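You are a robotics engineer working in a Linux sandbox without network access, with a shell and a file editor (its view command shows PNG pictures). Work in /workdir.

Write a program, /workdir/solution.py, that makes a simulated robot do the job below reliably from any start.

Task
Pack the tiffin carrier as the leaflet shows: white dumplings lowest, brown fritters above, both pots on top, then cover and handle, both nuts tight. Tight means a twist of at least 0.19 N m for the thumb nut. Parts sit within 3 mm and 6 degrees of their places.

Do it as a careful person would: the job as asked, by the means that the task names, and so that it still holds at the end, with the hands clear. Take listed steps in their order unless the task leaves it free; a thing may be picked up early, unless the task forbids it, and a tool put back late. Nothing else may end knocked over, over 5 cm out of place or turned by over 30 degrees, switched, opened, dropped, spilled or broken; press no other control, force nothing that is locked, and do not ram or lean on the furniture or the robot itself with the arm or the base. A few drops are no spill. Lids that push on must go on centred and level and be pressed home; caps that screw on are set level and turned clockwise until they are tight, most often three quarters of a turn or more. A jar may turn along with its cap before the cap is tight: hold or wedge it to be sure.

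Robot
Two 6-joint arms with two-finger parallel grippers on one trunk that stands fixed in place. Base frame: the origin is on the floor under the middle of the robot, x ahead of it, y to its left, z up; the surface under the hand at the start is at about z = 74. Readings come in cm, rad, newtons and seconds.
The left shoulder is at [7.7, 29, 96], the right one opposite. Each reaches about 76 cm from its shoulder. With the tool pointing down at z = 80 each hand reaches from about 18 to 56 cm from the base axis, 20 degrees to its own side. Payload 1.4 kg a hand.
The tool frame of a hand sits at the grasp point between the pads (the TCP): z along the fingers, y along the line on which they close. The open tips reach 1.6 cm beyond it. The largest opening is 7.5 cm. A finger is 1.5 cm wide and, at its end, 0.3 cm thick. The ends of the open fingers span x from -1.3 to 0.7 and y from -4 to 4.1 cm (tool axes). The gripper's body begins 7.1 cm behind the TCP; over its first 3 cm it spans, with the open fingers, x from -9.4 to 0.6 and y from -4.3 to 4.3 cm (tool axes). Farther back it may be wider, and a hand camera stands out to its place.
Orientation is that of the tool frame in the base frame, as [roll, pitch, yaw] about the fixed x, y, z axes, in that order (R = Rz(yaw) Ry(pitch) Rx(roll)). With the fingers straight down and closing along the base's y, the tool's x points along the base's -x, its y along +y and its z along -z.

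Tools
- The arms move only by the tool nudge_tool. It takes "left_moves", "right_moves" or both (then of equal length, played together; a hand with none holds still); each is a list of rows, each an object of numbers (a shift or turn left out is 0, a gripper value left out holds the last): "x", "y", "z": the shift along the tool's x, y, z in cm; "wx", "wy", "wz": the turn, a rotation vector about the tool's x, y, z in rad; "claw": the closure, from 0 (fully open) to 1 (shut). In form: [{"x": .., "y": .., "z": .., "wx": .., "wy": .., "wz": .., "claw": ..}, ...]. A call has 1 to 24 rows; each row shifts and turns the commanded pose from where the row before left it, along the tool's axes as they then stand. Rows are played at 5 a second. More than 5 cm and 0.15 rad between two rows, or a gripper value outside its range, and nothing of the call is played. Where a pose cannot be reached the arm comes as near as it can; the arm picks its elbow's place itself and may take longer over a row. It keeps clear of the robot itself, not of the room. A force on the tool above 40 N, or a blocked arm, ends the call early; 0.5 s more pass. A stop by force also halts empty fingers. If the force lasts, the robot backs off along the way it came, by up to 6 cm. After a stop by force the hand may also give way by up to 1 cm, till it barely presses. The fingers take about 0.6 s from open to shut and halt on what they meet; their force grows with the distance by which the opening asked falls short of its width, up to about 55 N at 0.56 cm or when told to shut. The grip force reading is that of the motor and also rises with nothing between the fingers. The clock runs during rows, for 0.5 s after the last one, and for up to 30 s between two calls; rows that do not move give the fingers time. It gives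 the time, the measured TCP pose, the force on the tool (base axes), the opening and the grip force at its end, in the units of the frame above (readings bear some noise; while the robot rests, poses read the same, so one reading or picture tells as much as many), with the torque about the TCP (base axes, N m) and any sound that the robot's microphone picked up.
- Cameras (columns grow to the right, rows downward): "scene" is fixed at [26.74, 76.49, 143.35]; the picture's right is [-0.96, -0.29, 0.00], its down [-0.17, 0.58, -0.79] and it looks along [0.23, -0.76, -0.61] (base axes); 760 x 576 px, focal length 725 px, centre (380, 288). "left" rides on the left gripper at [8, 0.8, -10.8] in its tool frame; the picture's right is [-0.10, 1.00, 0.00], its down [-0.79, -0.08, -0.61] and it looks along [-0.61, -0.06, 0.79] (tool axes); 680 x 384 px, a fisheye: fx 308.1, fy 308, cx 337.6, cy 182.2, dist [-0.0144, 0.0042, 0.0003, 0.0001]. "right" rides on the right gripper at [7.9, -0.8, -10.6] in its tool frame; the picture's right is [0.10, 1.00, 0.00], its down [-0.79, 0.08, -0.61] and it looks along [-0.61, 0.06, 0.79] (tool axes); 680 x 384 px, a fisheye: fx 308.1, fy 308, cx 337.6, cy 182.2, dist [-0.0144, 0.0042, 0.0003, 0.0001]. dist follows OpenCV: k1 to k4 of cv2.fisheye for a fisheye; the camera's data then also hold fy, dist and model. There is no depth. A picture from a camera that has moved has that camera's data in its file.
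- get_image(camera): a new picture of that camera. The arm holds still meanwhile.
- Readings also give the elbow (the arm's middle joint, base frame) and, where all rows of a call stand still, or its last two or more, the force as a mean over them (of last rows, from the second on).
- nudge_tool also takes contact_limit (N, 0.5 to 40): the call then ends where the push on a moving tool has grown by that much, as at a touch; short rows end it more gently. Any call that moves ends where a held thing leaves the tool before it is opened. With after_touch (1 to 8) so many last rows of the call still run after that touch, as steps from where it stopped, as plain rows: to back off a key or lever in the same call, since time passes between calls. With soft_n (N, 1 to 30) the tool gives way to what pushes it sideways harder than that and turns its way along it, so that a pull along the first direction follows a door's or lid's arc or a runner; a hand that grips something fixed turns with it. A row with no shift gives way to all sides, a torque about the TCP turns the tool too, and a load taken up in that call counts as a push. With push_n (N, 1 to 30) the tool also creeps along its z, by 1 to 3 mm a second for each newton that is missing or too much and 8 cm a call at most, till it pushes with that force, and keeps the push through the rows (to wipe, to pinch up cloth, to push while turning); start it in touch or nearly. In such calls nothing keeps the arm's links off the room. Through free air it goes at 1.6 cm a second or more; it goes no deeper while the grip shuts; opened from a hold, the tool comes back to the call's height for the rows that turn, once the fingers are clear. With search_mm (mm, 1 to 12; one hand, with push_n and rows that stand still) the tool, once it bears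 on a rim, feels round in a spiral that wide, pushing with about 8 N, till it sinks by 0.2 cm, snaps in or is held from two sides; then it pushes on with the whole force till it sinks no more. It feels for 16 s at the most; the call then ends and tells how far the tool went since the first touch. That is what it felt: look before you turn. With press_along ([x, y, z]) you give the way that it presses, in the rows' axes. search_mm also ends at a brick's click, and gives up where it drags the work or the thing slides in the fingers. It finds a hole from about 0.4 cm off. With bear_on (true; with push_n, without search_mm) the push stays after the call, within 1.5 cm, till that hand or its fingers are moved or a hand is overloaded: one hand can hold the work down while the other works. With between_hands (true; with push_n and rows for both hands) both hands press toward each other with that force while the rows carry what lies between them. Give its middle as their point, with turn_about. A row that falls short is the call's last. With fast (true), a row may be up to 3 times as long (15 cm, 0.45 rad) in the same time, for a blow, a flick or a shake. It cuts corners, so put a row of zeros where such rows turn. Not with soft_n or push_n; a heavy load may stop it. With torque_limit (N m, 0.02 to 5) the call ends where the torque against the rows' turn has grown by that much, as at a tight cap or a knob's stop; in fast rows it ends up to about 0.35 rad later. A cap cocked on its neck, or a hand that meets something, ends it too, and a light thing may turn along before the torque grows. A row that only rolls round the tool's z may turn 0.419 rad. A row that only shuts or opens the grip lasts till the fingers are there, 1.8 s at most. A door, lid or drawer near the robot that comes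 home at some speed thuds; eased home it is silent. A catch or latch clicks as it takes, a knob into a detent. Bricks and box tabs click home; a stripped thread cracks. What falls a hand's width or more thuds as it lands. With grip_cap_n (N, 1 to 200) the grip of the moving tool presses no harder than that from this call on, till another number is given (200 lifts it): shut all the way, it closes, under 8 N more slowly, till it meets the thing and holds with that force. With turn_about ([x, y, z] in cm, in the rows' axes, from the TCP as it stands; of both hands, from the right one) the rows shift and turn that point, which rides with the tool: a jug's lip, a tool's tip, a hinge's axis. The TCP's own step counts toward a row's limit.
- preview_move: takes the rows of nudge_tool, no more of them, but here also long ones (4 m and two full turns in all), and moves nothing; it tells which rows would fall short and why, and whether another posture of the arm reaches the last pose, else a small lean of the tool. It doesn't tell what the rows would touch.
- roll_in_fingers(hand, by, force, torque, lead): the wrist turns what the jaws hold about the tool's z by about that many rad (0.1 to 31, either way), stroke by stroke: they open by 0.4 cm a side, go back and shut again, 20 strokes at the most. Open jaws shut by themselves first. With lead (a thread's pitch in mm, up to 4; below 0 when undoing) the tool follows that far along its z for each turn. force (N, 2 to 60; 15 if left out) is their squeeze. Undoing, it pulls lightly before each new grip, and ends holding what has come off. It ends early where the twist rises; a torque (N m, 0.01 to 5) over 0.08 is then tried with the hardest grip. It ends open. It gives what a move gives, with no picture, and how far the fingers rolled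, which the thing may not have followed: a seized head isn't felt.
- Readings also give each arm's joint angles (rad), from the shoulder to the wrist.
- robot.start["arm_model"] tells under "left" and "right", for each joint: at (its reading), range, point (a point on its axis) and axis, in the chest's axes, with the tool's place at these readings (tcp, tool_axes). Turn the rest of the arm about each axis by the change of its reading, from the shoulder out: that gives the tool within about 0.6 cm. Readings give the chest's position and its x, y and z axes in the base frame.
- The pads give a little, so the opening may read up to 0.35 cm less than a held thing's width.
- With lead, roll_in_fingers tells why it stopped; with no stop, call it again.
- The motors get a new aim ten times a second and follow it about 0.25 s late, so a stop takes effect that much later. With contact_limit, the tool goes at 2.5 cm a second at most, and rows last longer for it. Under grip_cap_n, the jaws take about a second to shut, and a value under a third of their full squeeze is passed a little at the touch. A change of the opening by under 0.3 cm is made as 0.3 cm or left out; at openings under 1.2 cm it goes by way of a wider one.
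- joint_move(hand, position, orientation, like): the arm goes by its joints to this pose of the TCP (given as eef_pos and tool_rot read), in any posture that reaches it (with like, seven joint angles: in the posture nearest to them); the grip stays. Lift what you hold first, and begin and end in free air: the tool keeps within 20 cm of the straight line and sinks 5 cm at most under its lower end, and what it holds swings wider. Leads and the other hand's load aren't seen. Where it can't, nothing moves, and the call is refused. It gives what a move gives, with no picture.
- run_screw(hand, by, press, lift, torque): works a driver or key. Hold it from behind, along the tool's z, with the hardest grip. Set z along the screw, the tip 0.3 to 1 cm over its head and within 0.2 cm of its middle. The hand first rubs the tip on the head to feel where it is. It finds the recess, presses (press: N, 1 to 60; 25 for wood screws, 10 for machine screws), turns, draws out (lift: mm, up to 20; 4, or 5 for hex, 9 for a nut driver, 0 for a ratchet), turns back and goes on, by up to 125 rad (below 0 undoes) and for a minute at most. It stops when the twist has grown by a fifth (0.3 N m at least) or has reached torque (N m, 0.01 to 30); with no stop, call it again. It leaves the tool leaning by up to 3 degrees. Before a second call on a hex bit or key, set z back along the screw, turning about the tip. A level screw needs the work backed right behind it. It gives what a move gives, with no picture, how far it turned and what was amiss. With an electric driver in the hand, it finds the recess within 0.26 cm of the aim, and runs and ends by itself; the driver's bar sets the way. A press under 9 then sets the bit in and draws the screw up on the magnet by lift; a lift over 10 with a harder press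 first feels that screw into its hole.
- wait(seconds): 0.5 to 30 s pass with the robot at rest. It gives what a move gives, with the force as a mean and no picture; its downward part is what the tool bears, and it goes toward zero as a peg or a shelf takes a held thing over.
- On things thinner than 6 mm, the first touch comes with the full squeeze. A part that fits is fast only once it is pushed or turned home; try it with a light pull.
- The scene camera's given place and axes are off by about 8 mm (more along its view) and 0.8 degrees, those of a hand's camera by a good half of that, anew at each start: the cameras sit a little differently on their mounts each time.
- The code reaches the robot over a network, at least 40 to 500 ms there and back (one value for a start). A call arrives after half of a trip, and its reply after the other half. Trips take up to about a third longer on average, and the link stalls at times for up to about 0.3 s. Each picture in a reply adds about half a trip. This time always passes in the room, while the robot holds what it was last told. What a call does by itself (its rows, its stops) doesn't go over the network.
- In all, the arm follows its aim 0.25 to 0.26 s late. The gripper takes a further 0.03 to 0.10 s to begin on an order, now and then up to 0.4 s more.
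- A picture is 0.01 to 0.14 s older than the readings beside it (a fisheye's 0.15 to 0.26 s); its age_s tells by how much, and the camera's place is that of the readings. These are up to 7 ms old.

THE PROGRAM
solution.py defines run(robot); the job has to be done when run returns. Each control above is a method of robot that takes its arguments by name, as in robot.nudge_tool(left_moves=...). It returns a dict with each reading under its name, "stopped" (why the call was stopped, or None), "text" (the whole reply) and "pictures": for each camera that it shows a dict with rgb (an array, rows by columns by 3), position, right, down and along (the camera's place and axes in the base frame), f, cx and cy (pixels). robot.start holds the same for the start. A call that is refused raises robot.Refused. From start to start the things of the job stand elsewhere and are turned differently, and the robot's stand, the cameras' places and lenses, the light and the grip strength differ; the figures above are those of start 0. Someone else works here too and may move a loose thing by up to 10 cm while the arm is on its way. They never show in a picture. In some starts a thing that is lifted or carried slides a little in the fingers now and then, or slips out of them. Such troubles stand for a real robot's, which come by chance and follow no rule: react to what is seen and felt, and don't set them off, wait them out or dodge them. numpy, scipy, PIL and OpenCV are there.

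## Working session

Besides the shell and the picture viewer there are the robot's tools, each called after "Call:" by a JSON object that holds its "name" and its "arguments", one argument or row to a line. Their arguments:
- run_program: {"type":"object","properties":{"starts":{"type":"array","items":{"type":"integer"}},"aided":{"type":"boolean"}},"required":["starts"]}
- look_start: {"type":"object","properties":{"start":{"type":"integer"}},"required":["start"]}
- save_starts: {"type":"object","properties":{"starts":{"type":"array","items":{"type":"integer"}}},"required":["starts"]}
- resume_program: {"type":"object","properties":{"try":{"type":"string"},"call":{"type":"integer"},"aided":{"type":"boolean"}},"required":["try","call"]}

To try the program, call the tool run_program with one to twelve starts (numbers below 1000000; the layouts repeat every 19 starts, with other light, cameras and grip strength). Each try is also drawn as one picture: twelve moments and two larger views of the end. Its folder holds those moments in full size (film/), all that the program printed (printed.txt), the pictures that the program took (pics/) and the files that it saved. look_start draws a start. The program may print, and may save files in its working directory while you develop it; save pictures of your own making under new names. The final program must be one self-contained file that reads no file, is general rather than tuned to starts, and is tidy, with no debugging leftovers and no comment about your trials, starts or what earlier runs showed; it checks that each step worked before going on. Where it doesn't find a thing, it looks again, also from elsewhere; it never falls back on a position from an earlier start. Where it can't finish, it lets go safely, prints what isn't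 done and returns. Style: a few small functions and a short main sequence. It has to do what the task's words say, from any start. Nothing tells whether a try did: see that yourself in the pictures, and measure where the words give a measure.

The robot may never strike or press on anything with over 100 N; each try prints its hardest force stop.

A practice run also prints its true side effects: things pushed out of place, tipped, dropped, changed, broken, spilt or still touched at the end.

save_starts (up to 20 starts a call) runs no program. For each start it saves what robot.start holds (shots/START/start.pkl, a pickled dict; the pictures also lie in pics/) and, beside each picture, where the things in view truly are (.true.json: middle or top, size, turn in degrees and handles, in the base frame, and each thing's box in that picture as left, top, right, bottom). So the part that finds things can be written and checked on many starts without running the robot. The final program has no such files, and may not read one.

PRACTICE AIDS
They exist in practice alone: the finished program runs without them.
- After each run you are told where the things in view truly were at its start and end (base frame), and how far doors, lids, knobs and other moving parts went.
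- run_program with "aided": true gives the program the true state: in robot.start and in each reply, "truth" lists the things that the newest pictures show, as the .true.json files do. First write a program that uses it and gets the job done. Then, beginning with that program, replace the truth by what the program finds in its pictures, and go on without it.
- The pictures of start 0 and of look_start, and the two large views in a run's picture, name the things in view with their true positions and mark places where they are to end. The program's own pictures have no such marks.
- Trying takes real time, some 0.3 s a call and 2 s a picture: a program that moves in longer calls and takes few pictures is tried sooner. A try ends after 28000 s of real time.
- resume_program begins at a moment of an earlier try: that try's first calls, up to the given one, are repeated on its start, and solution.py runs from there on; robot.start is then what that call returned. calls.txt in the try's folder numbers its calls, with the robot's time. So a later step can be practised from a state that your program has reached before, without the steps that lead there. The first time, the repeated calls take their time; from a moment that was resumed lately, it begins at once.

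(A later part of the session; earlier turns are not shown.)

```bash
cd /workdir; cat src/f_find.py; cat tmp/dev.py tmp/sh.sh tmp/mk.sh src/z_exp.py
```

```text
# ---------------------------------------------------------------- finding the things

def from_above(views, z, feature, glare=1.0):
    """A feature of the pictures, mapped onto a level. Near and steep views count most."""
    points = np.dstack([GRID, np.full(GRID.shape[:2], z, np.float32)])
    total, weights = 0, 1e-4
    for view in [view for view in views if view.T[2, 2] < -0.4]:
        pixel, sight = view.pixel(points).astype(np.float32), (view.T[:3, 3] - points).astype(np.float32)
        rgb, shown = cv2.remap(view.rgb, pixel, None, cv2.INTER_LINEAR), cv2.remap(view.mask, pixel, None, cv2.INTER_NEAREST)
        weight = shown * (30 * sight[..., 2] / (sight ** 2).sum(-1)) ** 4 * np.where(rgb[..., 1] > 245, glare, 1)
        total, weights = total + weight[..., None] * feature(np.log(rgb / view.chain.white + 0.03)), weights + weight
    return np.float32(total / weights[..., None])


def grain(logs):
    """How clear an edge is at each place, as a vector at twice the angle of its normal."""
    dx, dy = (cv2.Sobel(logs, -1, *order) for order in ((0, 1), (1, 0)))
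    xx, yy, xy = (cv2.GaussianBlur(p.sum(-1), (0, 0), 0.8) for p in (dx * dx, dy * dy, dx * dy))
    return np.dstack([xx - yy, 2 * xy]) / (xx + yy + 0.3)[..., None]


def by_edges(views, kind, level, rest):
    """How well a thing's level edges match at each place, and at which yaw."""
    z = 1.05 if rest is FALLEN else 0.45 if kind is HANDLE else kind.height
    o = placed(rest, kind.outline, np.array([0, 1, 99.0]))
    o = o[(abs(o[:, 2] - z) < 0.3) & (abs(o[:, 5]) < 0.2) & (norm(o[:, :2]) > 3)]
    field, scores = from_above(views, level + z, grain), []
    yaws = np.arange(0, 360 if rest is FALLEN else 180, 6 if kind is HANDLE else 30)
    for yaw in yaws:
        cells = tuple((o[:, :3] @ yawed(yaw)[:2].T / CELL + 40.5).astype(int).T)
        angle, kernel = 2 * np.radians(bearing(o[:, 3:6].T) + yaw + 90), np.zeros((81, 81, 2), np.float32)
        np.add.at(kernel, cells, np.c_[np.cos(angle), np.sin(angle)] / len(o))
        scores.append(sum(cv2.filter2D(field[..., k], -1, cv2.GaussianBlur(kernel[..., k], (0, 0), 1)) for k in (0, 1)))
    return np.max(scores, 0), yaws[np.argmax(scores, 0)]


def coloured(views, z, low, high, glare=0.03):
    """How much of each place has a colour within bounds of log(red/green) and log(green/blue)."""
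    def likeness(logs):
        colour = -np.diff(logs)
        return np.clip(0.5 + np.minimum(colour - low, high - colour).min(-1, keepdims=True) / 0.06, 0, 1)
    return from_above(views, z, likeness, glare)[..., 0]


def by_colour(views, kind, level):
    """How much each place looks like a spot of a thing's colour and size."""
    z, low, high = kind.spot
    away = norm(np.dstack(np.mgrid[-16:17, -16:17])) * CELL / kind.radius
    spot, rim = away < 0.9, (away > 1.2) & (away < 1.6)
    likeness = coloured(views, level + z, low, high, 1 if kind is DUMPLING else 0.03)
    score = cv2.filter2D(likeness, -1, spot / spot.sum() - rim / rim.sum())
    return score, 0 * score


def floor_map(views):
    """The height of the table, its two boards and the tray at each place."""
    floor, table = np.full(GRID.shape[:2], TABLE), coloured(views, TRAY, (-0.3, -0.02), (-0.1, 0.2))
    offsets, yaws = np.dstack(np.mgrid[-90:91, -90:91]) * CELL, np.arange(-18, 19, 1.5)

    def inside(points, yaw, half):
        return np.clip((half - abs(points @ yawed(yaw)[:2, :2])).min(-1) / CELL + 0.5, 0, 1)

    for count, top, half, colour in ((2, BOARD, (15, 14.3), [(0.1, -0.03), (0.34, 0.2)]),
                                     (1, TRAY, (6.5, 13), [(-0.5, 0.25), (-0.12, 0.9)])):
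        field = coloured(views, top, *colour) - table
        score = np.array([cv2.filter2D(field, -1, inside(offsets, yaw, half)) for yaw in yaws])
        for _ in range(count):
            k, *cell = best(-score)
            points = GRID - GRID[tuple(cell)]
            floor[inside(points, yaws[k], half) > 0.5] = BOARD
            floor[inside(points, yaws[k], np.array(half) - 0.7) > 0.5] = top
            score[:, norm(points) < 35] = -np.inf
    return floor


def nearest(views, point, count=5):
    """The views that show a point best."""
    def worth(view):
        sight = view.T[:3, 3] - point
        around = view.pixel(point + ring(1.5, 0, n=8)[:, :3])
        return sample(view.mask, around[None]).mean() * np.sqrt(max(unit(sight)[2], 0)) / norm(sight)
    views = sorted(views, key=worth, reverse=True)[:count]
    return [view for view in views if worth(view) >= 0.55 * worth(views[0])]


def size_up(kind, guess, views):
    """The pose of a thing that lies near a guess in any attitude, and the share of its outline that fits."""
    middle = pose(kind.height / 2 * UP)
    centre = (guess @ middle)[:3, 3]
    views = nearest(views, centre)
    spread = leeway(0.7, (3, 3, 5) if kind.lugged else 0.1 if kind.soft else (12, 12, 0.1))
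    T, share = search(kind.outline, guess, views, spread, tries=10 if kind is HANDLE else 5)
    for lean in kind.leans:
        headings = range(0, 360, 180 if kind is HANDLE else 45 if lean < 180 else 120)
        for heading in headings if share < 0.8 or kind is NUT else ():
            R = guess[:3, :3] @ rot(np.radians(lean) * toward(heading))
            for back in (0, 2) if kind is POT and lean == 90 else (0,):     # a lying pot is spotted by its lid
                start = pose(centre - back * R[:, 2], R) @ inv(middle)
                T, share = max((T, share), search(kind.outline, start, views, spread, tries=2), key=lambda f: f[1])
    return by_lugs(kind.outline, T, views, 90) if kind.radius == 7 and share > 0.3 else (T, share)


def wells_outline(kind, eye):
    return past(np.concatenate([ring(RINGS[kind], 1, well[:2], 20) for well in WELLS[kind]]),
                eye, 6.9, 0, 4.55, True)


def sightings(views, kind, count, level=BOARD, doubts=None, rest=UPRIGHT):
    """Things that the views show at the likeliest places for a kind, each with its merit; poor fits go to doubts."""
    score, yaw = by_colour(views, kind, level) if kind.spot else by_edges(views, kind, level, rest)
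    for _ in range(count):
        cell = best(-score)
        if score[cell] < (0.06 if kind is POT else 0.2):
            break
        T, share = size_up(kind, pose([*GRID[cell], level], yawed(yaw[cell])) @ rest, views)
        print('   seen',kind.name,GRID[cell],round(score[cell],2),T[:3,3],round(tilt(T)),round(share,2))  #D
        if share > (0.5 if kind in WELLS else 0.58):
            kinds = [kind] if kind not in WELLS else WELLS
            sort = max(kinds, key=lambda k: k not in WELLS or support(lambda eye: wells_outline(k, eye), T,
                                                                       nearest(views, T[:3, 3])))
            yield share + score[cell] * (1 if kind.spot else 0.5), Thing(sort, T)
        elif share > 0.3 and doubts is not None and kind not in WELLS:
            doubts[Thing(kind, T)] = share
        score[norm(GRID - GRID[cell]) < 1.4 * kind.radius] = 0


def take_stock(scene, views):
    """Finds all things that are not yet packed."""
    scene.things = [t for t in scene.things if t.holder or t is scene.carrier]
    seen, scene.doubts = [], {}
    for kinds in (FOUR, TWO), (COVER,), (HANDLE,), (DUMPLING,), (FRITTER,), (POT,), (NUT,):
        wanted = sum(scene.missing(kind) for kind in kinds)
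        if wanted:
            seen += sightings(views, kinds[0], wanted + 3, BOARD, scene.doubts)
    if scene.missing(HANDLE) and not any(merit > 0.9 and t.kind is HANDLE for merit, t in seen):
        seen += sightings(views, HANDLE, 10, TRAY, scene.doubts, FALLEN)
    for _, new in sorted(seen, key=lambda found: -found[0]):
        if scene.is_new(new):
            scene.things.append(new)


def vacancy(tier, well, views):
    """How clearly the far side of a well shows, which a thing in it would hide."""
    def clarity(r, z):
        def arc(eye):
            away = bearing(well - eye)
            return past(ring(r, z, well[:2], 20, (away - 40, away + 40)), eye, 6.9, 0, 4.6, True)
        return support(arc, fit(arc, tier.T, views, leeway((0.08, 0.08, 0.05), 0.01), (3, 2))[0], views)
    return (clarity(RINGS[tier.kind] - 0.25, well[2]) + clarity(RINGS[tier.kind], 1)) / 2


def contents(tier, kind, views, places):
    """The things of a kind that lie in a tier near some places, the clearest first."""
    def outline(eye):
        o = kind.outline(eye)
        return o[in_sight(o[:, :3] + place, eye + place, 7, 0, 4.7, True) & (o[:, 2] > 1.2 * kind.soft)]

    wells, found, kept = WELLS[tier.kind], [], []
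    vacancies = np.array([vacancy(tier, well, views) for well in wells])
    for place in places:
        spread = leeway((0.3, 0.3, 0.01), 0.1) if kind.soft else leeway((0.4, 0.4, 0.1), (5, 5, 0.1))
        T = search(outline, tier.T @ pose(place), views, spread, 0.6, 4, (6, 4, 3, 2, 2))[0]
        place = apply(inv(tier.T), T[:3, 3])
        doubt = max(vacancies[norm(wells - place) < 1.9], default=0.45)
        if norm(place[:2]) < 7.1 - kind.radius:
            found.append((support(outline, T, views) - max(doubt, 0.25), Thing(kind, T)))
    for merit, thing in sorted(found, key=lambda f: -f[0]):
        if merit > 0.15 and all(norm(thing.middle - other.middle) > 1.8 * kind.radius for other in kept):
            print('   inside',apply(inv(tier.T),thing.T[:3,3]),round(tilt(inv(tier.T)@thing.T),1),round(merit,2),vacancies)  #D
            kept.append(thing)
    return kept


def find_carrier(scene, views):
    """Finds the carrier again by the topmost part on it."""
    carrier, top = scene.carrier, scene.stack()[-1]
    seen = [thing.T for _, thing in sightings(views, top.kind, 4, top.T[2, 3])]
    T = min((T for T in seen if abs(T[2, 3] - top.T[2, 3]) < 0.8), key=lambda T: norm(T[:3, 3] - top.T[:3, 3]), default=None)
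    if T is not None and norm(T[:3, 3] - top.T[:3, 3]) < 12.5:
        turn = wrap(bearing(T[:3, 0]) - bearing(carrier.T[:3, 0]), 180)
        carrier.put(pose([*T[:2, 3], TABLE], yawed(turn) @ carrier.T[:3, :3]))
import sys,pickle,json,glob,os,time
for _f in sorted(glob.glob('/workdir/src/[a-y]_*.py')): exec(compile(open(_f).read(),_f,'exec'))
from scipy.optimize import least_squares
np.set_printoptions(precision=2,suppress=True,linewidth=160)
def truth(s):
    T={}
    for c in ['scene','left','right']:
        for t in json.load(open(f'/workdir/shots/{s%19}/pics/000_{c}.true.json'))['things']:
            T[(t['name'],tuple(t['centre']))]=t
    return list(T.values())
def start(s): return pickle.load(open(f'/workdir/shots/{s}/start.pkl','rb'))
def circ(r,n=48,z=0):
    a=np.linspace(0,2*np.pi,n,endpoint=False); return np.c_[r*np.cos(a),r*np.sin(a),np.full(n,z)]
def dots(m,uv,col=(0,255,255),s=1,o=(0,0),r=0):
    for u in np.atleast_2d(uv):
        if np.isfinite(u).all() and abs(u).max()<5000: cv2.circle(m,(int(round((u[0]-o[0]+.5)*s-.5)),int(round((u[1]-o[1]+.5)*s-.5))),r,col,-1)
def sheet(t,cols,name='tmp/sheet.png'):
    h=max(a.shape[0] for a in t); w=max(a.shape[1] for a in t)
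    t=[cv2.copyMakeBorder(a if a.ndim==3 else cv2.cvtColor(a,cv2.COLOR_GRAY2BGR),0,h-a.shape[0],0,w-a.shape[1],0) for a in t]
    while len(t)%cols: t.append(t[0]*0)
    cv2.imwrite('/workdir/'+name,np.vstack([np.hstack(t[i:i+cols]) for i in range(0,len(t),cols)]))
def label(m,s): cv2.putText(m,str(s),(4,16),0,.55,(0,255,255),1); return m
def oldviews(run,s,chains=None):
    log=pickle.load(open(run+'/log.pkl','rb')); st=start(s)
    chains=chains or {k:Chain(st,k) for k in('left','right')}; V=[]; last={}
    for l in log:
        if l['cam']=='scene': continue
        c=chains[l['side']]; q=c.ik(l['T'],l['q']); q=l['q'] if q is None else q
        b=q+c.sag(q); b[0]-=np.clip(q[0]-last.get(l['side'],c.at[0]),-c.PLAY,c.PLAY); last[l['side']]=q[0]
        v=View(l['pic'],c,b,l['width']); v.log=l; V.append(v)
    return chains,V
def retone(v):
    lab = cv2.cvtColor(cv2.GaussianBlur(v.rgb.astype(np.float32) / 255, (0, 0), 0.6), cv2.COLOR_RGB2Lab)
    v.tones = np.dstack([lab[..., 0], 1.5 * cv2.GaussianBlur(lab[..., 1:], (0, 0), 0.6)])
    if not hasattr(v.chain,'level'): v.chain.level=np.eye(4)
    v.chain.mass,v.chain.centre=0,np.zeros(3)
    v.mask=v.clear(); return v
def ortho(v,T,w,h,res,grid=1.0,g=0.8):
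    a,b=np.meshgrid(np.arange(-w/2,w/2,res),np.arange(h/2,-h/2,-res))
    px=v.pixel(apply(T,np.stack([a,b,0*a],-1))).astype(np.float32)
    m=cv2.remap((255*(v.rgb[...,::-1]/255.)**g).astype(np.uint8),px,None,cv2.INTER_CUBIC)
    if grid:
      for x in np.arange(-int(w/2),w/2,grid):
        for y in np.arange(-int(h/2),h/2,grid): cv2.circle(m,(int(round((x+w/2)/res)),int(round((h/2-y)/res))),1 if (x%5 or y%5) else 2,(0,0,255),-1)
    return m
def views(run):
    out=[]; chains={}
    for d in pickle.load(open(run+'/views.pkl','rb')):
        v=View.__new__(View); v.__dict__.update(d)
        if v.side not in chains: c=chains[v.side]=Chain.__new__(Chain); c.__dict__.update(d['chain'])
        v.chain=chains[v.side]; out.append(retone(v))
    return out
def bgr(v,g=0.8): return np.ascontiguousarray((255*(v.rgb[...,::-1]/255.)**g).astype(np.uint8))
SURV=[0,2,3,5,6,8,11,12,13,14,16,18]
def survey_views(s,run='042'):
    st,raw=pickle.load(open(f'/workdir/runs/{run}_start{s}/survey.pkl','rb'))
    ch={k:Chain(st,k) for k in('left','right')}; V=[]
    for r in raw: v=View(r['pic'],ch[r['side']],r['bent'],r['opening']); v.side=r['side']; v.truth=r['truth']; V.append(v)
    return ch,V
def calibrated(s):
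    ch,V=survey_views(s); E,S,P=pickle.load(open(f'/workdir/tmp/cal/{s}.pkl','rb'))
    for k in ch: ch[k].errors=E[k]; ch[k].level=E.get('level',np.eye(4))
    for v,x in zip(V,S): v.slack=x; v.update()
    return ch,V,P
def all_truth(s,V):
    T={(t['name'],tuple(t['centre'])):t for t in truth(s)}
    for v in V:
        for t in v.truth:
            if not any(k[0]==t['name'] and norm(np.array(k[1])-t['centre'])<.5 for k in T): T[(t['name'],tuple(t['centre']))]=t
    return list(T.values())
KINDS={k.name:k for k in (CARRIER,FOUR,TWO,COVER,HANDLE,DUMPLING,FRITTER,POT,NUT)}
_REC={}
def records(run):
    if run not in _REC:
        R=_REC[run]={}; f=open(f'/workdir/runs/{run}/views.pkl','rb')
        while True:
            try: d=pickle.load(f); R[d['n']]=d
            except EOFError: break
    return _REC[run]
def view(run,n):
    d=records(run)[n]; c=Chain.__new__(Chain); c.__dict__.update(d['chain']); P=sorted([f[:-4] for f in glob.glob(f'/workdir/runs/{run}/pics/*.png') if '/000_' not in f and 'scene' not in f],key=lambda f:int(f.split('/')[-1].split('_')[0])); N=sorted(records(run)); p=P[N.index(n)-len(N)]; assert p.endswith(d['side'])
    pic=json.load(open(p+'.json')); pic['rgb']=np.ascontiguousarray(cv2.imread(p+'.png')[...,::-1])
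    v=View(pic,c,d['bent'],d['opening']); v.n,v.tag,v.side,v.truth=n,d['tag'],d['side'],d['truth']; v.things=[Thing(KINDS[k],T) for k,T in d['things']]; return v
def overlay(v,things=None,s=1,near=16):
    m=cv2.resize(bgr(v),None,fx=s,fy=s,interpolation=cv2.INTER_CUBIC)
    for t in (v.things if things is None else things):
        if things is not None or norm(t.T[:2,3]-v.hand[:2,3])<near:
            o=t.kind.outline(apply(inv(t.T),v.T[:3,3])); dots(m,v.pixel(apply(t.T,o[:,:3])),s=s,r=int(s>1))
    return label(np.ascontiguousarray(m[::-1,::-1]),f'{v.n} {v.tag} {v.side}')
def ck(run,k): return pickle.load(open(f'/workdir/runs/{run}/ck{k}.pkl','rb'))
def rebuild(run,n=None,k=1):
    """a scene as it was at a snap (things loose unless set by the caller)"""
    D=ck(run,k); sc=Scene.__new__(Scene); arms=[]
    for d in D['arms']:
        A=Arm.__new__(Arm); A.__dict__.update(d); A.chain=Chain.__new__(Chain); A.chain.__dict__.update(d['chain']); A.balks=[]; arms.append(A)
    sc.arms=sc.left,sc.right=tuple(arms); sc.doubts={}; sc.floor,sc.leaflet,sc.aside=D['floor'],D['leaflet'],0
    sc.things=[Thing(KINDS[m],T) for m,T,h in D['things']]
    for t,(m,T,h) in zip(sc.things,D['things']): t.holder=None if h is None else getattr(sc,h) if isinstance(h,str) else sc.things[h]
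    if n:
        R=records(run); sc.things=[Thing(KINDS[m],T) for m,T in R[n]['things']]
        for A in arms:
            r=[R[i] for i in sorted(R) if i<=n and R[i]['side']==A.side][-1]; A.chain.__dict__.update(r['chain']); b=r['bent']; A.swing=b[0]; A.q=b-A.chain.sag(b); A.q=b-A.chain.sag(A.q); A.width=r['opening']
    sc.carrier=[t for t in sc.things if t.kind is CARRIER][0]; return sc
#!/bin/bash
# sh.sh run_start from to [keep-regex]: log lines between two calls
awk -v a=$2 -v b=$3 '/^snap /{n=$2} /^   TEXT /{n=$2} /^   stroke /{n=$2} /^====/{n=$6} / call [0-9]+$/{n=$NF} n>=a&&n<=b' /workdir/runs/${1/_/_start}/out.txt | grep -v "^   seen\|stops so far\|head pan" | python3 -c "
import sys,re
k='${4:-.}'
for l in sys.stdin:
    if l.startswith('snap'): l=' '.join(w for w in l.split() if not re.match(r'.{4,6}\[',w) or re.match(k,w))
    print(re.sub(r' +',' ',l.rstrip())[:200])"
#!/bin/bash
cd /workdir; cat src/[a-y]_*.py src/z_exp.py ${1:+tmp/$1.py} > solution.py; python3 -m py_compile solution.py; rm -rf __pycache__; python3 -m pyflakes solution.py 2>/dev/null | head


import pickle, sys, os, time, traceback
np.set_printoptions(precision=2,suppress=True,linewidth=200)
RESUME=None; PROBE=None; LAST=99
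class Spy:
    def __init__(s,robot,n=0): s.r=robot; s.start=robot.start; s.Refused=robot.Refused; s.n=n; s.cmd={}; s.prev=robot.start; s.tr=open('trace.txt','w'); s.last=[]; s.t=0
    def __getattr__(s,k):
        def f(**kw):
            try: r=getattr(s.r,k)(**kw)
            except s.Refused as e: s.n+=1; print('   REFUSED',s.n,k,str(e)[:200]); raise
            s.n+=1; s.last=r.get('truth') or []; s.t=r.get('t',s.t)
            if k=='nudge_tool':
                for side in ('left','right'):
                    if side+'_moves' in kw:
                        C=s.cmd.get(side); C=read_pose(s.prev if 'left_eef_pos' in s.prev else r,side) if C is None else C
                        for w in kw[side+'_moves']: C=C@step(np.array([w.get(a,0.) for a in('x','y','z','wx','wy','wz')]))
                        if r.get('stopped'): C=read_pose(r,side)
                        s.cmd[side]=C; P=read_pose(r,side)
                        print(s.n,r['t'],'/'.join(sys._getframe(i).f_code.co_name for i in (2,3,4)),side[0],len(kw[side+'_moves']),P[:3,3],'lag',P[:3,3]-C[:3,3],np.degrees(rotvec(P[:3,:3]@C[:3,:3].T)).round(1),'F',r[side+'_wrist_force'],'M',r[side+'_ft_torque'],'w',r[side+'_gripper_width'],r[side+'_finger_force'],file=s.tr,flush=True)
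            if k=='joint_move':
                side=kw['hand']; C=pose(kw['position'],Rotation.from_euler('xyz',kw['orientation']).as_matrix()); s.cmd[side]=C; P=read_pose(r,side)
                print(s.n,r['t'],'anchor',side[0],P[:3,3],'lag',P[:3,3]-C[:3,3],np.degrees(rotvec(P[:3,:3]@C[:3,:3].T)).round(1),file=s.tr,flush=True)
            if 'left_eef_pos' in r: s.prev=r
            for l in r.get('text','').split('\n'):
                if l and not l.startswith(('t:','left_','right_','chest','right joints','left joints','stops so far','head pan')) and k!='get_image': print('   TEXT',s.n,l[:260])
            return r
        return f
_look=Arm.look
def look(A):
    v=_look(A); tag=sys._getframe(1).f_code.co_name; R=A.robot
    with open('views.pkl','ab') as f: pickle.dump(dict(n=R.n,side=A.side,bent=v.bent,opening=v.opening,chain=dict(A.chain.__dict__),tag=tag,truth=R.last,things=[(t.kind.name,t.T) for t in SC[0].things]),f)
    if tag!='tour': print('snap',R.n,R.t,tag,A.side[0],A.T[:3,3].round(1),A.width,*[f"{t['name'][:4]}{t['name'][-2:]}{t['centre']}y{t['yaw']:.0f}t{t['tilt']}".replace(' ','') for t in R.last if norm(np.array(t['centre'])-A.T[:3,3])<11 and not (tag in('study_rods','turn_nut') and t['name'][:4] in('rice','unni','chut'))])
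    return v
Arm.look=look; SC=[]
KINDS={k.name:k for k in (CARRIER,FOUR,TWO,COVER,HANDLE,DUMPLING,FRITTER,POT,NUT)}
def dump(scene):
    T=scene.things; code=lambda h: None if h is None else h.side if isinstance(h,Arm) else T.index(h)
    return dict(things=[(t.kind.name,t.local,code(t.holder)) for t in T],extra=[{k:v for k,v in t.__dict__.items() if k in('gap','start')} for t in T],floor=scene.floor,leaflet=scene.leaflet,
                arms=[dict(side=A.side,aimed=A.aimed,swing=A.swing,q=A.q,width=A.width,chain=dict(A.chain.__dict__)) for A in scene.arms])
def load(D,robot):
    sc=_Scene.__new__(_Scene); arms=[]
    for d in D['arms']:
        A=Arm.__new__(Arm); A.__dict__.update(d); A.chain=Chain.__new__(Chain); A.chain.__dict__.update(d['chain']); A.robot=robot; A.balks=[]; A.alarms=0; arms.append(A)
    sc.arms=sc.left,sc.right=tuple(arms); sc.doubts={}; sc.floor,sc.leaflet,sc.aside=D["floor"],D["leaflet"],0
    sc.things=[Thing(KINDS[n],T) for n,T,h in D['things']]
    for t,(n,T,h) in zip(sc.things,D['things']): t.holder=None if h is None else getattr(sc,h) if isinstance(h,str) else sc.things[h]
    for t,e in zip(sc.things,D.get('extra',[{'gap':.6,'start':None}]*99)): t.__dict__.update(e)
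    sc.carrier=[t for t in sc.things if t.kind is CARRIER][0]; return sc
def checkpoint(scene,k):
    R=scene.left.robot; R.wait(seconds=.5); k+=DONE[0]
    pickle.dump(dump(scene)|dict(n=R.n,k=k),open(f'ck{k}.pkl','wb')); print(f'==== step {k} done, call {R.n} t {R.t} cpu {time.process_time():.0f} wall {time.time()-T0:.0f}')
    if k==1: print('things',[(t.kind.name[:5],t.T[:3,3].round(1).tolist(),round(tilt(t.T))) for t in scene.things])
_Scene=Scene; _run=run; DONE=[0]; _persist=persist
def persist(scene,name,action,*d):
    def act(*a):
        try: action(*a)
        except Trouble as e: print('   from','/'.join(f.name for f in traceback.extract_tb(e.__traceback__)[1:]),'call',scene.left.robot.n); raise
    return _persist(scene,name,act,*d)
def run(robot):
    global Scene,T0
    so=sys.stdout; sys.stdout=open('out.txt','w',buffering=1); T0=time.time()
    try:
        if RESUME:
            D=pickle.load(open('/workdir/runs/'+RESUME,'rb')); spy=Spy(robot,D['n']); sc=load(D,spy); DONE[0]=D['k']
            for A in sc.arms: A.take(robot.start); spy.cmd[A.side]=A.chain.fk(A.aimed)
        else: spy=Spy(robot); sc=_Scene(spy)
        STEPS[:]=STEPS[DONE[0]:LAST]+([('probe',PROBE)] if PROBE else [])
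        SC.append(sc); Scene=lambda r:sc; _run(spy)
    except Exception: traceback.print_exc(file=sys.stdout)
    sys.stdout.close(); sys.stdout=so
    L=open('out.txt').read().split('\n'); print(sum(l.startswith('Trouble') for l in L),'troubles;',L[-2][:150])
```

```bash
cd /workdir; for s in 76 85 92 78 79 82 86 87 89 91 93; do echo == $s; grep -E "strokes|stroke |visit|nut seen" runs/066_start$s/out.txt | awk '{ if ($1=="stroke") printf "%s,%s ", $3,$4; else print "\n" $0 }' | cut -c1-420 | grep -v '^$'; done | cut -c1-330 | head -150
```

```text
== 76
[,65.4 [63.02,-2.01 
   strokes right 64 -13.070073005304017 62.92992699469598
   nut seen [-0.31  0.1   0.22] 0.4 1.0
[,65.39 [,65.42 [,65.3 [,65.37 [,65.39 [,65.36 [,65.39 [,65.39 [,65.4 [,65.38 [,65.34 [,65.33 [,65.38 [,65.41 [,65.3 [,65.4 [,65.44 [,65.41 [,65.4 [,65.4 
  visit 8.4 1507 False 0 0.18
   strokes left 72 -69.64966422423018 14.350335775769825
   nut seen [-0.19 -0.14  0.11] 1.1 0.91
[63.02,-2.27 [62.99,-2.24 [63.1,-2.27 [63.26,-2.18 [63.56,-2.05 [63.94,-1.95 [64.2,-1.92 [64.56,-1.83 [64.71,-1.76 [64.82,-1.78 [65.17,-1.73 [65.6,-1.66 [66.2,-1.62 
== 85
[,56.29 [59.22,-4.8 
   strokes right 48 -30.290802293047633 69.70919770695237
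   nut seen [-0.08  0.01  0.45] 0.9 0.94
[,56.26 [,56.32 [,56.29 [,56.29 [,56.29 [,56.26 [,56.24 [,56.22 [,56.26 [,56.2 [,56.16 [,56.13 [,56.17 [,56.14 [,56.14 
  visit 8.4 1491 False 0 0.19
   strokes left 72 -81.79170009610525 10.208299903894762
   nut seen [-0.17 -0.05  0.36] 1.6 0.89
[58.88,-5. [58.96,-5.09 [59.48,-4.98 [59.64,-4.98 [59.78,-4.97 [59.84,-4.92 [59.99,-4.86 [60.,-4.9 [60.07,-4.85 [60.16,-4.86 [60.17,-4.84 [60.2,-4.82 [60.17,-4.83 [60.31,-4.78 [60.3,-4.78 [60.29,-4.79 [60.36,-4.79 [60.37,-4.78 [60.43,-4.73 [60.49,-4.76 
  visit -8.4 1827 False 0 0.09
   strokes right 56 -34.180011558427026 69.81998844157297
   nut seen [-0.67  0.3   0.05] 0.6 0.94
[,55.86 [,55.9 [,55.89 
  visit 8.4 310 False 0 0.1
   strokes left 72 -76.86859664987183 7.131403350128167
   nut seen [ 0.    0.07 -0.17] 0.4 0.91
[60.63,-4.68 [60.68,-4.71 [60.71,-4.95 [61.47,-4.87 [61.77,-4.84 [61.97,-4.84 [61.96,-4.81 
  visit -8.4 435 True 1 0.08
   strokes right 56 -45.043806055168346 70.95619394483165
   nut seen [-0.23  0.13 -0.09] 0.6 0.88
[,55.77 [,55.78 [,55.76 
  visit 8.4 162 True 1 0.05
   strokes left 72 -72.13854468387774 -0.13854468387773977
   nut seen [-0.03  0.09 -0.32] 0.3 0.93
[62.28,-4.81 [62.28,-4.88 
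  visit -8.4 7 True 2 0.08
   strokes right 56 -45.04267081679936 70.95732918320064
   nut seen [-0.19  0.03 -0.07] 1.1 0.88
[,55.7 [,55.74 
  visit 8.4 16 True 3 0.05
== 92
[,57.09 [50.1,2.32 
   strokes right 56 2.6192147076901513 74.61921470769015
   nut seen [-0.04 -0.09  0.5 ] 0.7 0.96
[,56.92 [,56.99 [,57. [,57. [,57. [,56.95 [,56.99 [,56.94 [,57. [,57.02 [,57.03 [,57.01 [,57.04 [,57.06 [,57.04 [,57.02 [,57.04 [,57.03 [,57.07 [,57.08 [,57.11 
  visit 8.4 1501 False 0 0.18
   strokes left 48 -92.87251909952596 27.12748090047404
   nut seen [-0.11 -0.07  0.33] 0.9 0.89
[49.96,1.69 [50.,1.7 [50.,1.72 [50.05,1.71 [50.04,1.73 [50.05,1.72 [50.06,1.7 [50.03,1.74 [50.01,1.71 [50.05,1.76 [50.07,1.77 [50.07,1.72 [50.07,1.77 [50.1,1.75 [50.07,1.75 
  visit -8.4 1793 False 0 0.1
   strokes right 56 2.046996223077546 74.04699622307754
   nut seen [-0.02 -0.11  0.06] 0.1 0.94
[,57.08 [,57.08 [,57.06 [,57.07 [,57.09 [,57.11 [,57.11 [,57.14 [,57.15 
  visit 8.4 640 False 0 0.01
   strokes left 48 -93.02470630492138 26.975293695078626
   nut seen [-0.11 -0.09 -0.25] 1.0 0.94
[49.93,1.52 [49.99,1.52 [50.04,1.59 [49.94,1.54 
  visit -8.4 286 True 1 0.02
   strokes right 56 1.905972930633613 73.90597293063361
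   nut seen [-0.01 -0.06 -0.09] 0.7 0.85
[,57.13 [,57.13 
  visit 8.4 4 True 2 0.0
   strokes left 48 -93.08790802264323 26.912091977356773
   nut seen [-0.15 -0.01 -0.21] 1.5 0.86
[49.93,1.51 [49.93,1.51 
  visit -8.4 19 True 3 0.02
== 78
[51.25,-5.14 [50.85,11.81 
   strokes right 48 -18.90575165981946 89.09424834018054
   nut seen [-0.02  0.    0.41] 0.9 0.94
[51.33,-5. [51.28,-4.98 [51.31,-4.95 [51.31,-4.96 [51.25,-4.98 [51.27,-5.07 [51.29,-5.12 [51.3,-5.11 [51.24,-5.13 [51.2,-5.11 [51.14,-5.14 [51.15,-5.14 [51.15,-5.22 [51.14,-5.17 
  visit 8.4 1505 False 0 0.18
   strokes left 48 -86.42788080875972 21.572119191240276
   nut seen [0.01 0.02 0.35] 1.3 0.9
[50.87,11.78 [50.96,11.75 [50.95,11.76 [50.93,11.73 [50.93,11.72 [50.98,11.7 [50.98,11.75 [50.96,11.7 [50.98,11.71 [51.01,11.73 [51.02,11.77 [51.,11.77 [51.01,11.81 [51.,11.76 [51.01,11.76 [51.01,11.78 [51.01,11.8 
  visit -8.4 1832 False 0 0.09
   strokes right 48 -18.86268255840734 89.13731744159266
   nut seen [ 0.07 -0.14 -0.07] 1.1 0.92
[51.2,-5.2 [51.18,-5.15 [51.16,-5.12 [51.17,-5.15 [51.2,-5.12 [51.17,-5.12 
  visit 8.4 625 True 1 0.01
   strokes left 40 -86.28590604993852 21.71409395006149
   nut seen [ 0.04 -0.08 -0.16] 1.9 0.9
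[50.92,11.68 [50.95,11.73 [51.,11.74 [51.02,11.71 
  visit -8.4 236 True 1 0.03
   strokes right 48 -18.942264367520718 89.05773563247928
   nut seen [ 0.05 -0.07 -0.15] 1.3 0.92
[51.16,-5.21 [51.2,-5.21 
  visit 8.4 3 True 2 0.01
   strokes left 48 -86.46133647355765 21.538663526442356
   nut seen [ 0.03  0.06 -0.2 ] 1.4 0.94
[50.93,11.72 [50.91,11.76 
  visit -8.4 19 True 3 0.02
== 79
[,50.12 [50.37,-5.23 
   strokes right 48 -21.58771086397494 74.41228913602507
   nut seen [ 0.12 -0.28  0.43] 1.1 0.96
[,50.15 [,50.13 [,50.14 [,50.15 [,50.14 [,50.13 [,50.11 [,50.14 [,50.16 [,50.15 [,50.09 [,50.14 [,50.07 [,50.1 [,50.08 [,50.05 
  visit 8.4 1527 False 0 0.18
   strokes left 56 -90.93100077126687 17.06899922873314
   nut seen [-0.12 -0.05  0.43] 1.4 0.96
[50.23,-5.44 [50.27,-5.46 [50.3,-5.42 [50.27,-5.45 [50.34,-5.41 [50.37,-5.4 [50.39,-5.4 [50.36,-5.4 [50.38,-5.39 [50.35,-5.42 [50.31,-5.43 [50.33,-5.44 [50.34,-5.41 [50.46,-5.41 [50.42,-5.4 [50.36,-5.45 [50.4,-5.45 
  visit -8.4 1831 False 0 0.09
   strokes right 48 -21.938624241378363 74.06137575862164
   nut seen [-0.1  -0.12 -0.06] 1.3 0.92
[,50.01 [,50.08 [,50.04 [,50.01 [,49.97 [,49.93 [,49.94 
  visit 8.4 664 True 1 -0.01
   strokes left 64 -91.04012224298197 16.959877757018035
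   nut seen [ 0.03  0.12 -0.17] 1.2 0.9
[50.53,-5.45 [50.54,-5.51 [50.56,-5.5 [50.52,-5.46 
  visit -8.4 265 True 1 0.02
   strokes right 48 -21.947233766476813 74.05276623352319
   nut seen [-0.01 -0.14 -0.24] 1.0 0.94
[,49.82 [,49.85 
  visit 8.4 4 True 2 -0.01
   strokes left 64 -91.04127659812556 16.958723401874444
   nut seen [-0.09  0.2  -0.22] 1.5 0.89
[50.53,-5.49 [50.54,-5.5 
  visit -8.4 9 True 3 0.02
== 82
[,64.4 [62.87,1.4 
   strokes right 72 -17.59475747662857 66.40524252337143
   nut seen [-0.19 -0.08  0.21] 0.9 0.96
[,64.33 [,64.44 [,64.42 [,64.38 [,64.33 [,64.33 [,64.33 [,64.26 [,64.33 [,64.35 [,64.3 [,64.34 [,64.35 [,64.34 [,64.29 [,64.3 [,64.33 [,64.28 
  visit 8.4 1496 False 0 0.18
   strokes left 72 -75.35246367669916 20.647536323300834
   nut seen [ 0.09 -0.21  0.31] 0.4 0.94
[62.59,0.95 [62.67,0.96 [62.67,0.94 [62.68,0.93 [62.63,0.91 [62.57,0.91 [62.53,0.93 [62.66,0.99 [62.71,0.98 [62.69,0.99 [62.64,1.03 [62.64,1.03 [62.64,1.11 [62.61,1.14 [62.58,1.13 [62.55,1.11 [62.54,1.12 [62.49,1.1 [62.54,1.14 
  visit -8.4 1813 False 0 0.1
   strokes right 72 -13.853963444721385 66.14603655527861
   nut seen [-0.22 -0.   -0.2 ] 0.2 0.95
[,64.34 [,64.35 [,64.35 [,64.32 [,64.31 [,64.21 [,64.2 [,64.15 
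  visit 8.4 633 False 0 0.01
   strokes left 72 -75.34478509125815 20.655214908741854
   nut seen [-0.07 -0.11 -0.28] 0.8 1.0
[62.57,1.01 [62.64,1.04 [62.63,0.99 [62.65,0.98 [62.66,0.97 
  visit -8.4 316 True 1 0.01
   strokes right 64 -17.99515929637441 66.00484070362559
   nut seen [-0.2  -0.12 -0.31] 1.3 0.88
[,64. [,64.02 
  visit 8.4 17 True 2 0.0
   strokes left 72 -75.24938980203302 20.75061019796698
   nut seen [-0.09 -0.18 -0.33] 0.3 0.98
[62.59,0.99 [62.61,0.92 
  visit -8.4 9 True 3 0.01
== 86
[,60.5 [61.72,-0.88 
   strokes right 56 -26.952987582297002 69.047012417703
   nut seen [-0.15 -0.18  0.31] 1.4 0.98
[,60.37 [,60.46 [,60.52 [,60.52 [,60.51 [,60.55 [,60.53 [,60.5 [,60.47 [,60.49 [,60.44 [,60.47 [,60.44 [,60.45 [,60.46 [,60.46 
  visit 8.4 1526 False 0 0.18
   strokes left 72 -73.21790082331489 14.782099176685115
```

```bash
cd /workdir; grep -A18 "strokes left 72" runs/066_start76/out.txt | cut -c1-200 | head -24; echo; grep -A12 "strokes left 72" runs/066_start85/out.txt | cut -c1-200 | head -34; echo; grep -n "snap" runs/066_start92/out.txt | grep -o "snap [0-9]* [0-9.]* [a-z_]*\|tiff[a-z0-9 ]*\[[^]]*\]y[-0-9]*\|carr[a-z0-9 ]*\[[^]]*\]y[-0-9]*" | head -0; cat runs/066_start92/printed.txt | tail -20; ls runs/066_start92
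```

```text
   strokes left 72 -69.64966422423018 14.350335775769825
snap 1569 2321.1 turn_nut l [62.6 -2.1 95.2] 3.67 carrer[65.2,-10.4,90.0]y98t2 carrle[64.9,-10.6,92.4]y98t4
   nut seen [-0.19 -0.14  0.11] 1.1 0.91
   stroke 1574 [63.02 -2.27 89.74] 83.2 False F [-14.5, 3.4, 0.3] M [-0.23, -0.04, 0.16] g 54.9 2.53 [-0.   0.5 -1.   2.  -1.  -0.8]
   stroke 1579 [62.99 -2.24 89.74] 83.3 False F [-8.4, 2.7, -0.3] M [-0.15, -0.16, 0.06] g 54.4 2.53 [ 0.1  0.3 -0.2  0.9 -0.9 -0.3]
   stroke 1584 [63.1  -2.27 89.74] 82.7 False F [-5.1, 2.2, -0.1] M [-0.03, 0.07, 0.04] g 54.5 2.58 [ 0.1  0.8 -1.1  1.6 -1.3 -0.6]
   stroke 1589 [63.26 -2.18 89.74] 82.4 False F [-11.0, 3.3, 0.7] M [-0.21, -0.02, 0.1] g 55.1 2.59 [ 0.4  0.6 -0.8  1.4 -1.5 -0.6]
   stroke 1593 [63.56 -2.05 89.74] 82.7 False F [-15.8, 5.4, -0.7] M [0.04, -0.17, 0.19] g 54.6 2.56 [ 0.6  0.2  0.1  0.6 -1.1 -0.4]
   stroke 1597 [63.94 -1.95 89.74] 83.0 False F [-10.3, 4.0, 0.0] M [-0.05, -0.13, 0.07] g 54.8 2.5 [ 0.4  0.4 -0.2  0.7 -0.9 -0. ]
   stroke 1602 [64.2  -1.92 89.74] 82.5 False F [-7.1, 2.7, 0.5] M [-0.06, -0.06, 0.09] g 54.4 2.53 [ 0.5  0.6 -0.7  1.3 -1.3 -0.1]
   stroke 1607 [64.56 -1.83 89.74] 83.2 False F [-11.3, 3.0, 0.9] M [-0.27, -0.01, 0.14] g 54.5 2.58 [ 0.3  0.4 -0.3  1.  -0.8 -0.4]
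   stroke 1612 [64.71 -1.76 89.74] 82.7 False F [-3.6, 0.6, -0.6] M [-0.14, 0.05, 0.07] g 54.7 2.53 [ 0.   0.7 -0.9  1.6 -1.5 -0.9]
   stroke 1618 [64.82 -1.78 89.74] 82.4 False F [2.9, -0.6, 1.5] M [0.12, 0.25, 0.1] g 55.2 2.53 [ 0.4  0.7 -1.   1.7 -1.5 -0.7]
   stroke 1623 [65.17 -1.73 89.74] 82.4 False F [-9.5, 4.0, 0.5] M [-0.06, 0.03, 0.11] g 54.7 2.56 [ 0.6  0.6 -0.7  1.2 -1.4 -0.5]
   stroke 1628 [65.6  -1.66 89.74] 81.9 False F [3.4, 0.3, 0.6] M [-0.07, 0.11, 0.01] g 55.3 2.52 [ 0.7  0.8 -1.   1.6 -1.7 -0.7]
   stroke 1633 [66.2  -1.62 89.74] 82.6 False F [9.4, -3.4, -0.2] M [-0.2, 0.06, 0.12] g 54.8 2.58 [ 0.3  0.5 -0.2  0.8 -1.3 -0.3]
   from fasten/turn_nut call 1637
Trouble with tightening the nuts: the fingers missed the nut.
   seen handle [28.75 21.5 ] 0.22 [28.49 21.55 89.88] 3 0.26

   strokes left 72 -81.79170009610525 10.208299903894762
snap 1220 2013.3 turn_nut l [58.5 -5.  94.6] 3.69 carrer[58.3,-13.5,89.8]y-99t0 carrle[58.3,-13.5,92.2]y80t0 thumut[59.7,-5.3,91.3]y138t0
   nut seen [-0.17 -0.05  0.36] 1.6 0.89
   stroke 1230 [58.88 -5.   89.72] 91.1 False F [-9.8, 2.8, 1.5] M [-0.14, 0.06, 0.08] g 57.6 2.55 [-0.1  0.6 -0.9  1.7 -1.  -0.8]
   stroke 1235 [58.96 -5.09 89.72] 90.3 False F [2.3, -0.1, -1.5] M [-0.19, 0.08, 0.11] g 57.8 2.58 [ 0.8  0.2  0.4  0.3 -1.3 -0.2]
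   stroke 1240 [59.48 -4.98 89.72] 91.0 False F [-15.3, 4.9, 0.6] M [-0.22, -0.08, 0.11] g 58.0 2.52 [ 0.2  0.5 -0.5  1.2 -1.1 -0.5]
   stroke 1245 [59.64 -4.98 89.72] 91.1 False F [-11.3, 3.8, -1.3] M [-0.22, -0.03, 0.12] g 58.3 2.52 [ 0.2  0.5 -0.6  1.3 -1.  -0.4]
   stroke 1249 [59.78 -4.97 89.72] 92.0 False F [-12.5, 4.1, -1.2] M [-0.02, -0.09, 0.09] g 58.1 2.52 [ 0.2 -0.   0.5  0.4 -0.1 -0.1]
   stroke 1254 [59.84 -4.92 89.72] 91.3 False F [-4.1, 2.3, 3.4] M [0.11, 0.14, 0.11] g 57.8 2.52 [ 0.3  0.2 -0.   0.8 -0.7 -0.4]
   stroke 1259 [59.99 -4.86 89.72] 91.3 False F [-10.5, 2.9, -0.2] M [-0.17, -0.03, 0.11] g 57.9 2.55 [ 0.   0.7 -1.1  1.7 -1.  -0.5]
   stroke 1264 [60.   -4.9  89.72] 91.2 False F [-9.8, 2.8, -0.9] M [-0.05, -0.02, 0.07] g 58.1 2.52 [ 0.1  0.6 -0.9  1.7 -0.9 -0.8]
   stroke 1269 [60.07 -4.85 89.72] 91.5 False F [-14.4, 4.2, -0.1] M [0.11, -0.05, 0.12] g 57.7 2.52 [ 0.2  0.3 -0.3  1.2 -0.5 -0.5]
   stroke 1274 [60.16 -4.86 89.72] 92.1 False F [3.7, -1.0, -1.2] M [-0.1, 0.02, 0.13] g 58.4 2.52 [ 0.  -0.1  1.2 -0.7 -0.3  0.3]
--
   strokes left 72 -76.86859664987183 7.131403350128167
snap 1372 2376.6 turn_nut l [60.  -4.7 94.9] 3.69 carrer[59.0,-13.1,89.8]y-106t0 carrle[59.1,-13.3,92.2]y74t0 thumut[61.4,-5.1,90.8]y131t0
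   nut seen [ 0.    0.07 -0.17] 0.4 0.91
   stroke 1382 [60.63 -4.68 89.61] 83.0 False F [-9.6, 1.9, 0.4] M [-0.04, -0.04, 0.1] g 58.4 2.58 [-0.1  0.7 -1.1  2.  -1.2 -0.9]
   stroke 1387 [60.68 -4.71 89.61] 83.1 False F [-4.3, 1.4, 0.0] M [-0.22, -0.02, 0.03] g 57.7 2.52 [-0.1  0.6 -0.8  1.6 -1.1 -0.7]
   stroke 1392 [60.71 -4.95 89.61] 81.2 False F [-6.0, 3.3, -0.4] M [-0.26, 0.12, 0.17] g 58.2 2.49 [ 0.8  0.7 -0.5  1.2 -2.2 -0.8]
   stroke 1397 [61.47 -4.87 89.61] 82.7 False F [-7.8, 3.1, -0.3] M [-0.12, 0.16, 0.14] g 57.8 2.55 [ 0.4  0.4 -0.4  1.4 -1.1 -0.7]
   stroke 1401 [61.77 -4.84 89.61] 82.9 False F [-6.1, 1.4, -1.0] M [-0.13, -0.14, 0.2] g 58.0 2.58 [ 0.2  0.4 -0.2  1.2 -1.1 -0.7]
   TEXT 1406 stopped in row 4 (left hand): the torque grew by the amount asked; the commanded pose is now the measured one
   stroke 1406 [61.97 -4.84 89.61] 14.3 True F [-4.0, 3.5, 0.1] M [-0.11, -0.21, -0.09] g 57.2 2.52 [0. 0. 0. 0. 0. 0.]
   TEXT 1411 stopped in row 3 (left hand): the torque grew by the amount asked; the commanded pose is now the measured one
   stroke 1411 [61.96 -4.81 89.61] 8.0 True F [-5.5, 6.4, 0.6] M [-0.11, -0.27, -0.08] g 57.9 2.58 [0. 0. 0. 0. 0. 0.]
  visit -8.4 435 True 1 0.08
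--
   strokes left 72 -72.13854468387774 -0.13854468387773977
snap 1464 2563.8 turn_nut l [61.7 -4.7 95. ] 3.69 carrer[59.7,-12.8,89.8]y-113t0 carrle[59.8,-13.0,92.2]y67t0 thumut[63.0,-5.1,90.7]y60t0
   nut seen [-0.03  0.09 -0.32] 0.3 0.93
   TEXT 1471 stopped in row 3 (left hand): the torque grew by the amount asked; the commanded pose is now the measured one
   stroke 1471 [62.28 -4.81 89.62] 3.3 True F [-5.9, 6.6, 0.1] M [-0.05, -0.14, -0.3] g 58.0 2.58 [0. 0. 0. 0. 0. 0.]
   TEXT 1476 stopped in row 3 (left hand): the torque grew by the amount asked; the commanded pose is now the measured one

3 troubles; The carrier is packed.
calls.txt
ck1.pkl
ck10.pkl
ck11.pkl
ck12.pkl
ck2.pkl
ck3.pkl
ck4.pkl
ck5.pkl
ck6.pkl
ck7.pkl
ck8.pkl
ck9.pkl
film
film.png
out.txt
pics
printed.txt
solution.py
trace.txt
views.pkl
```

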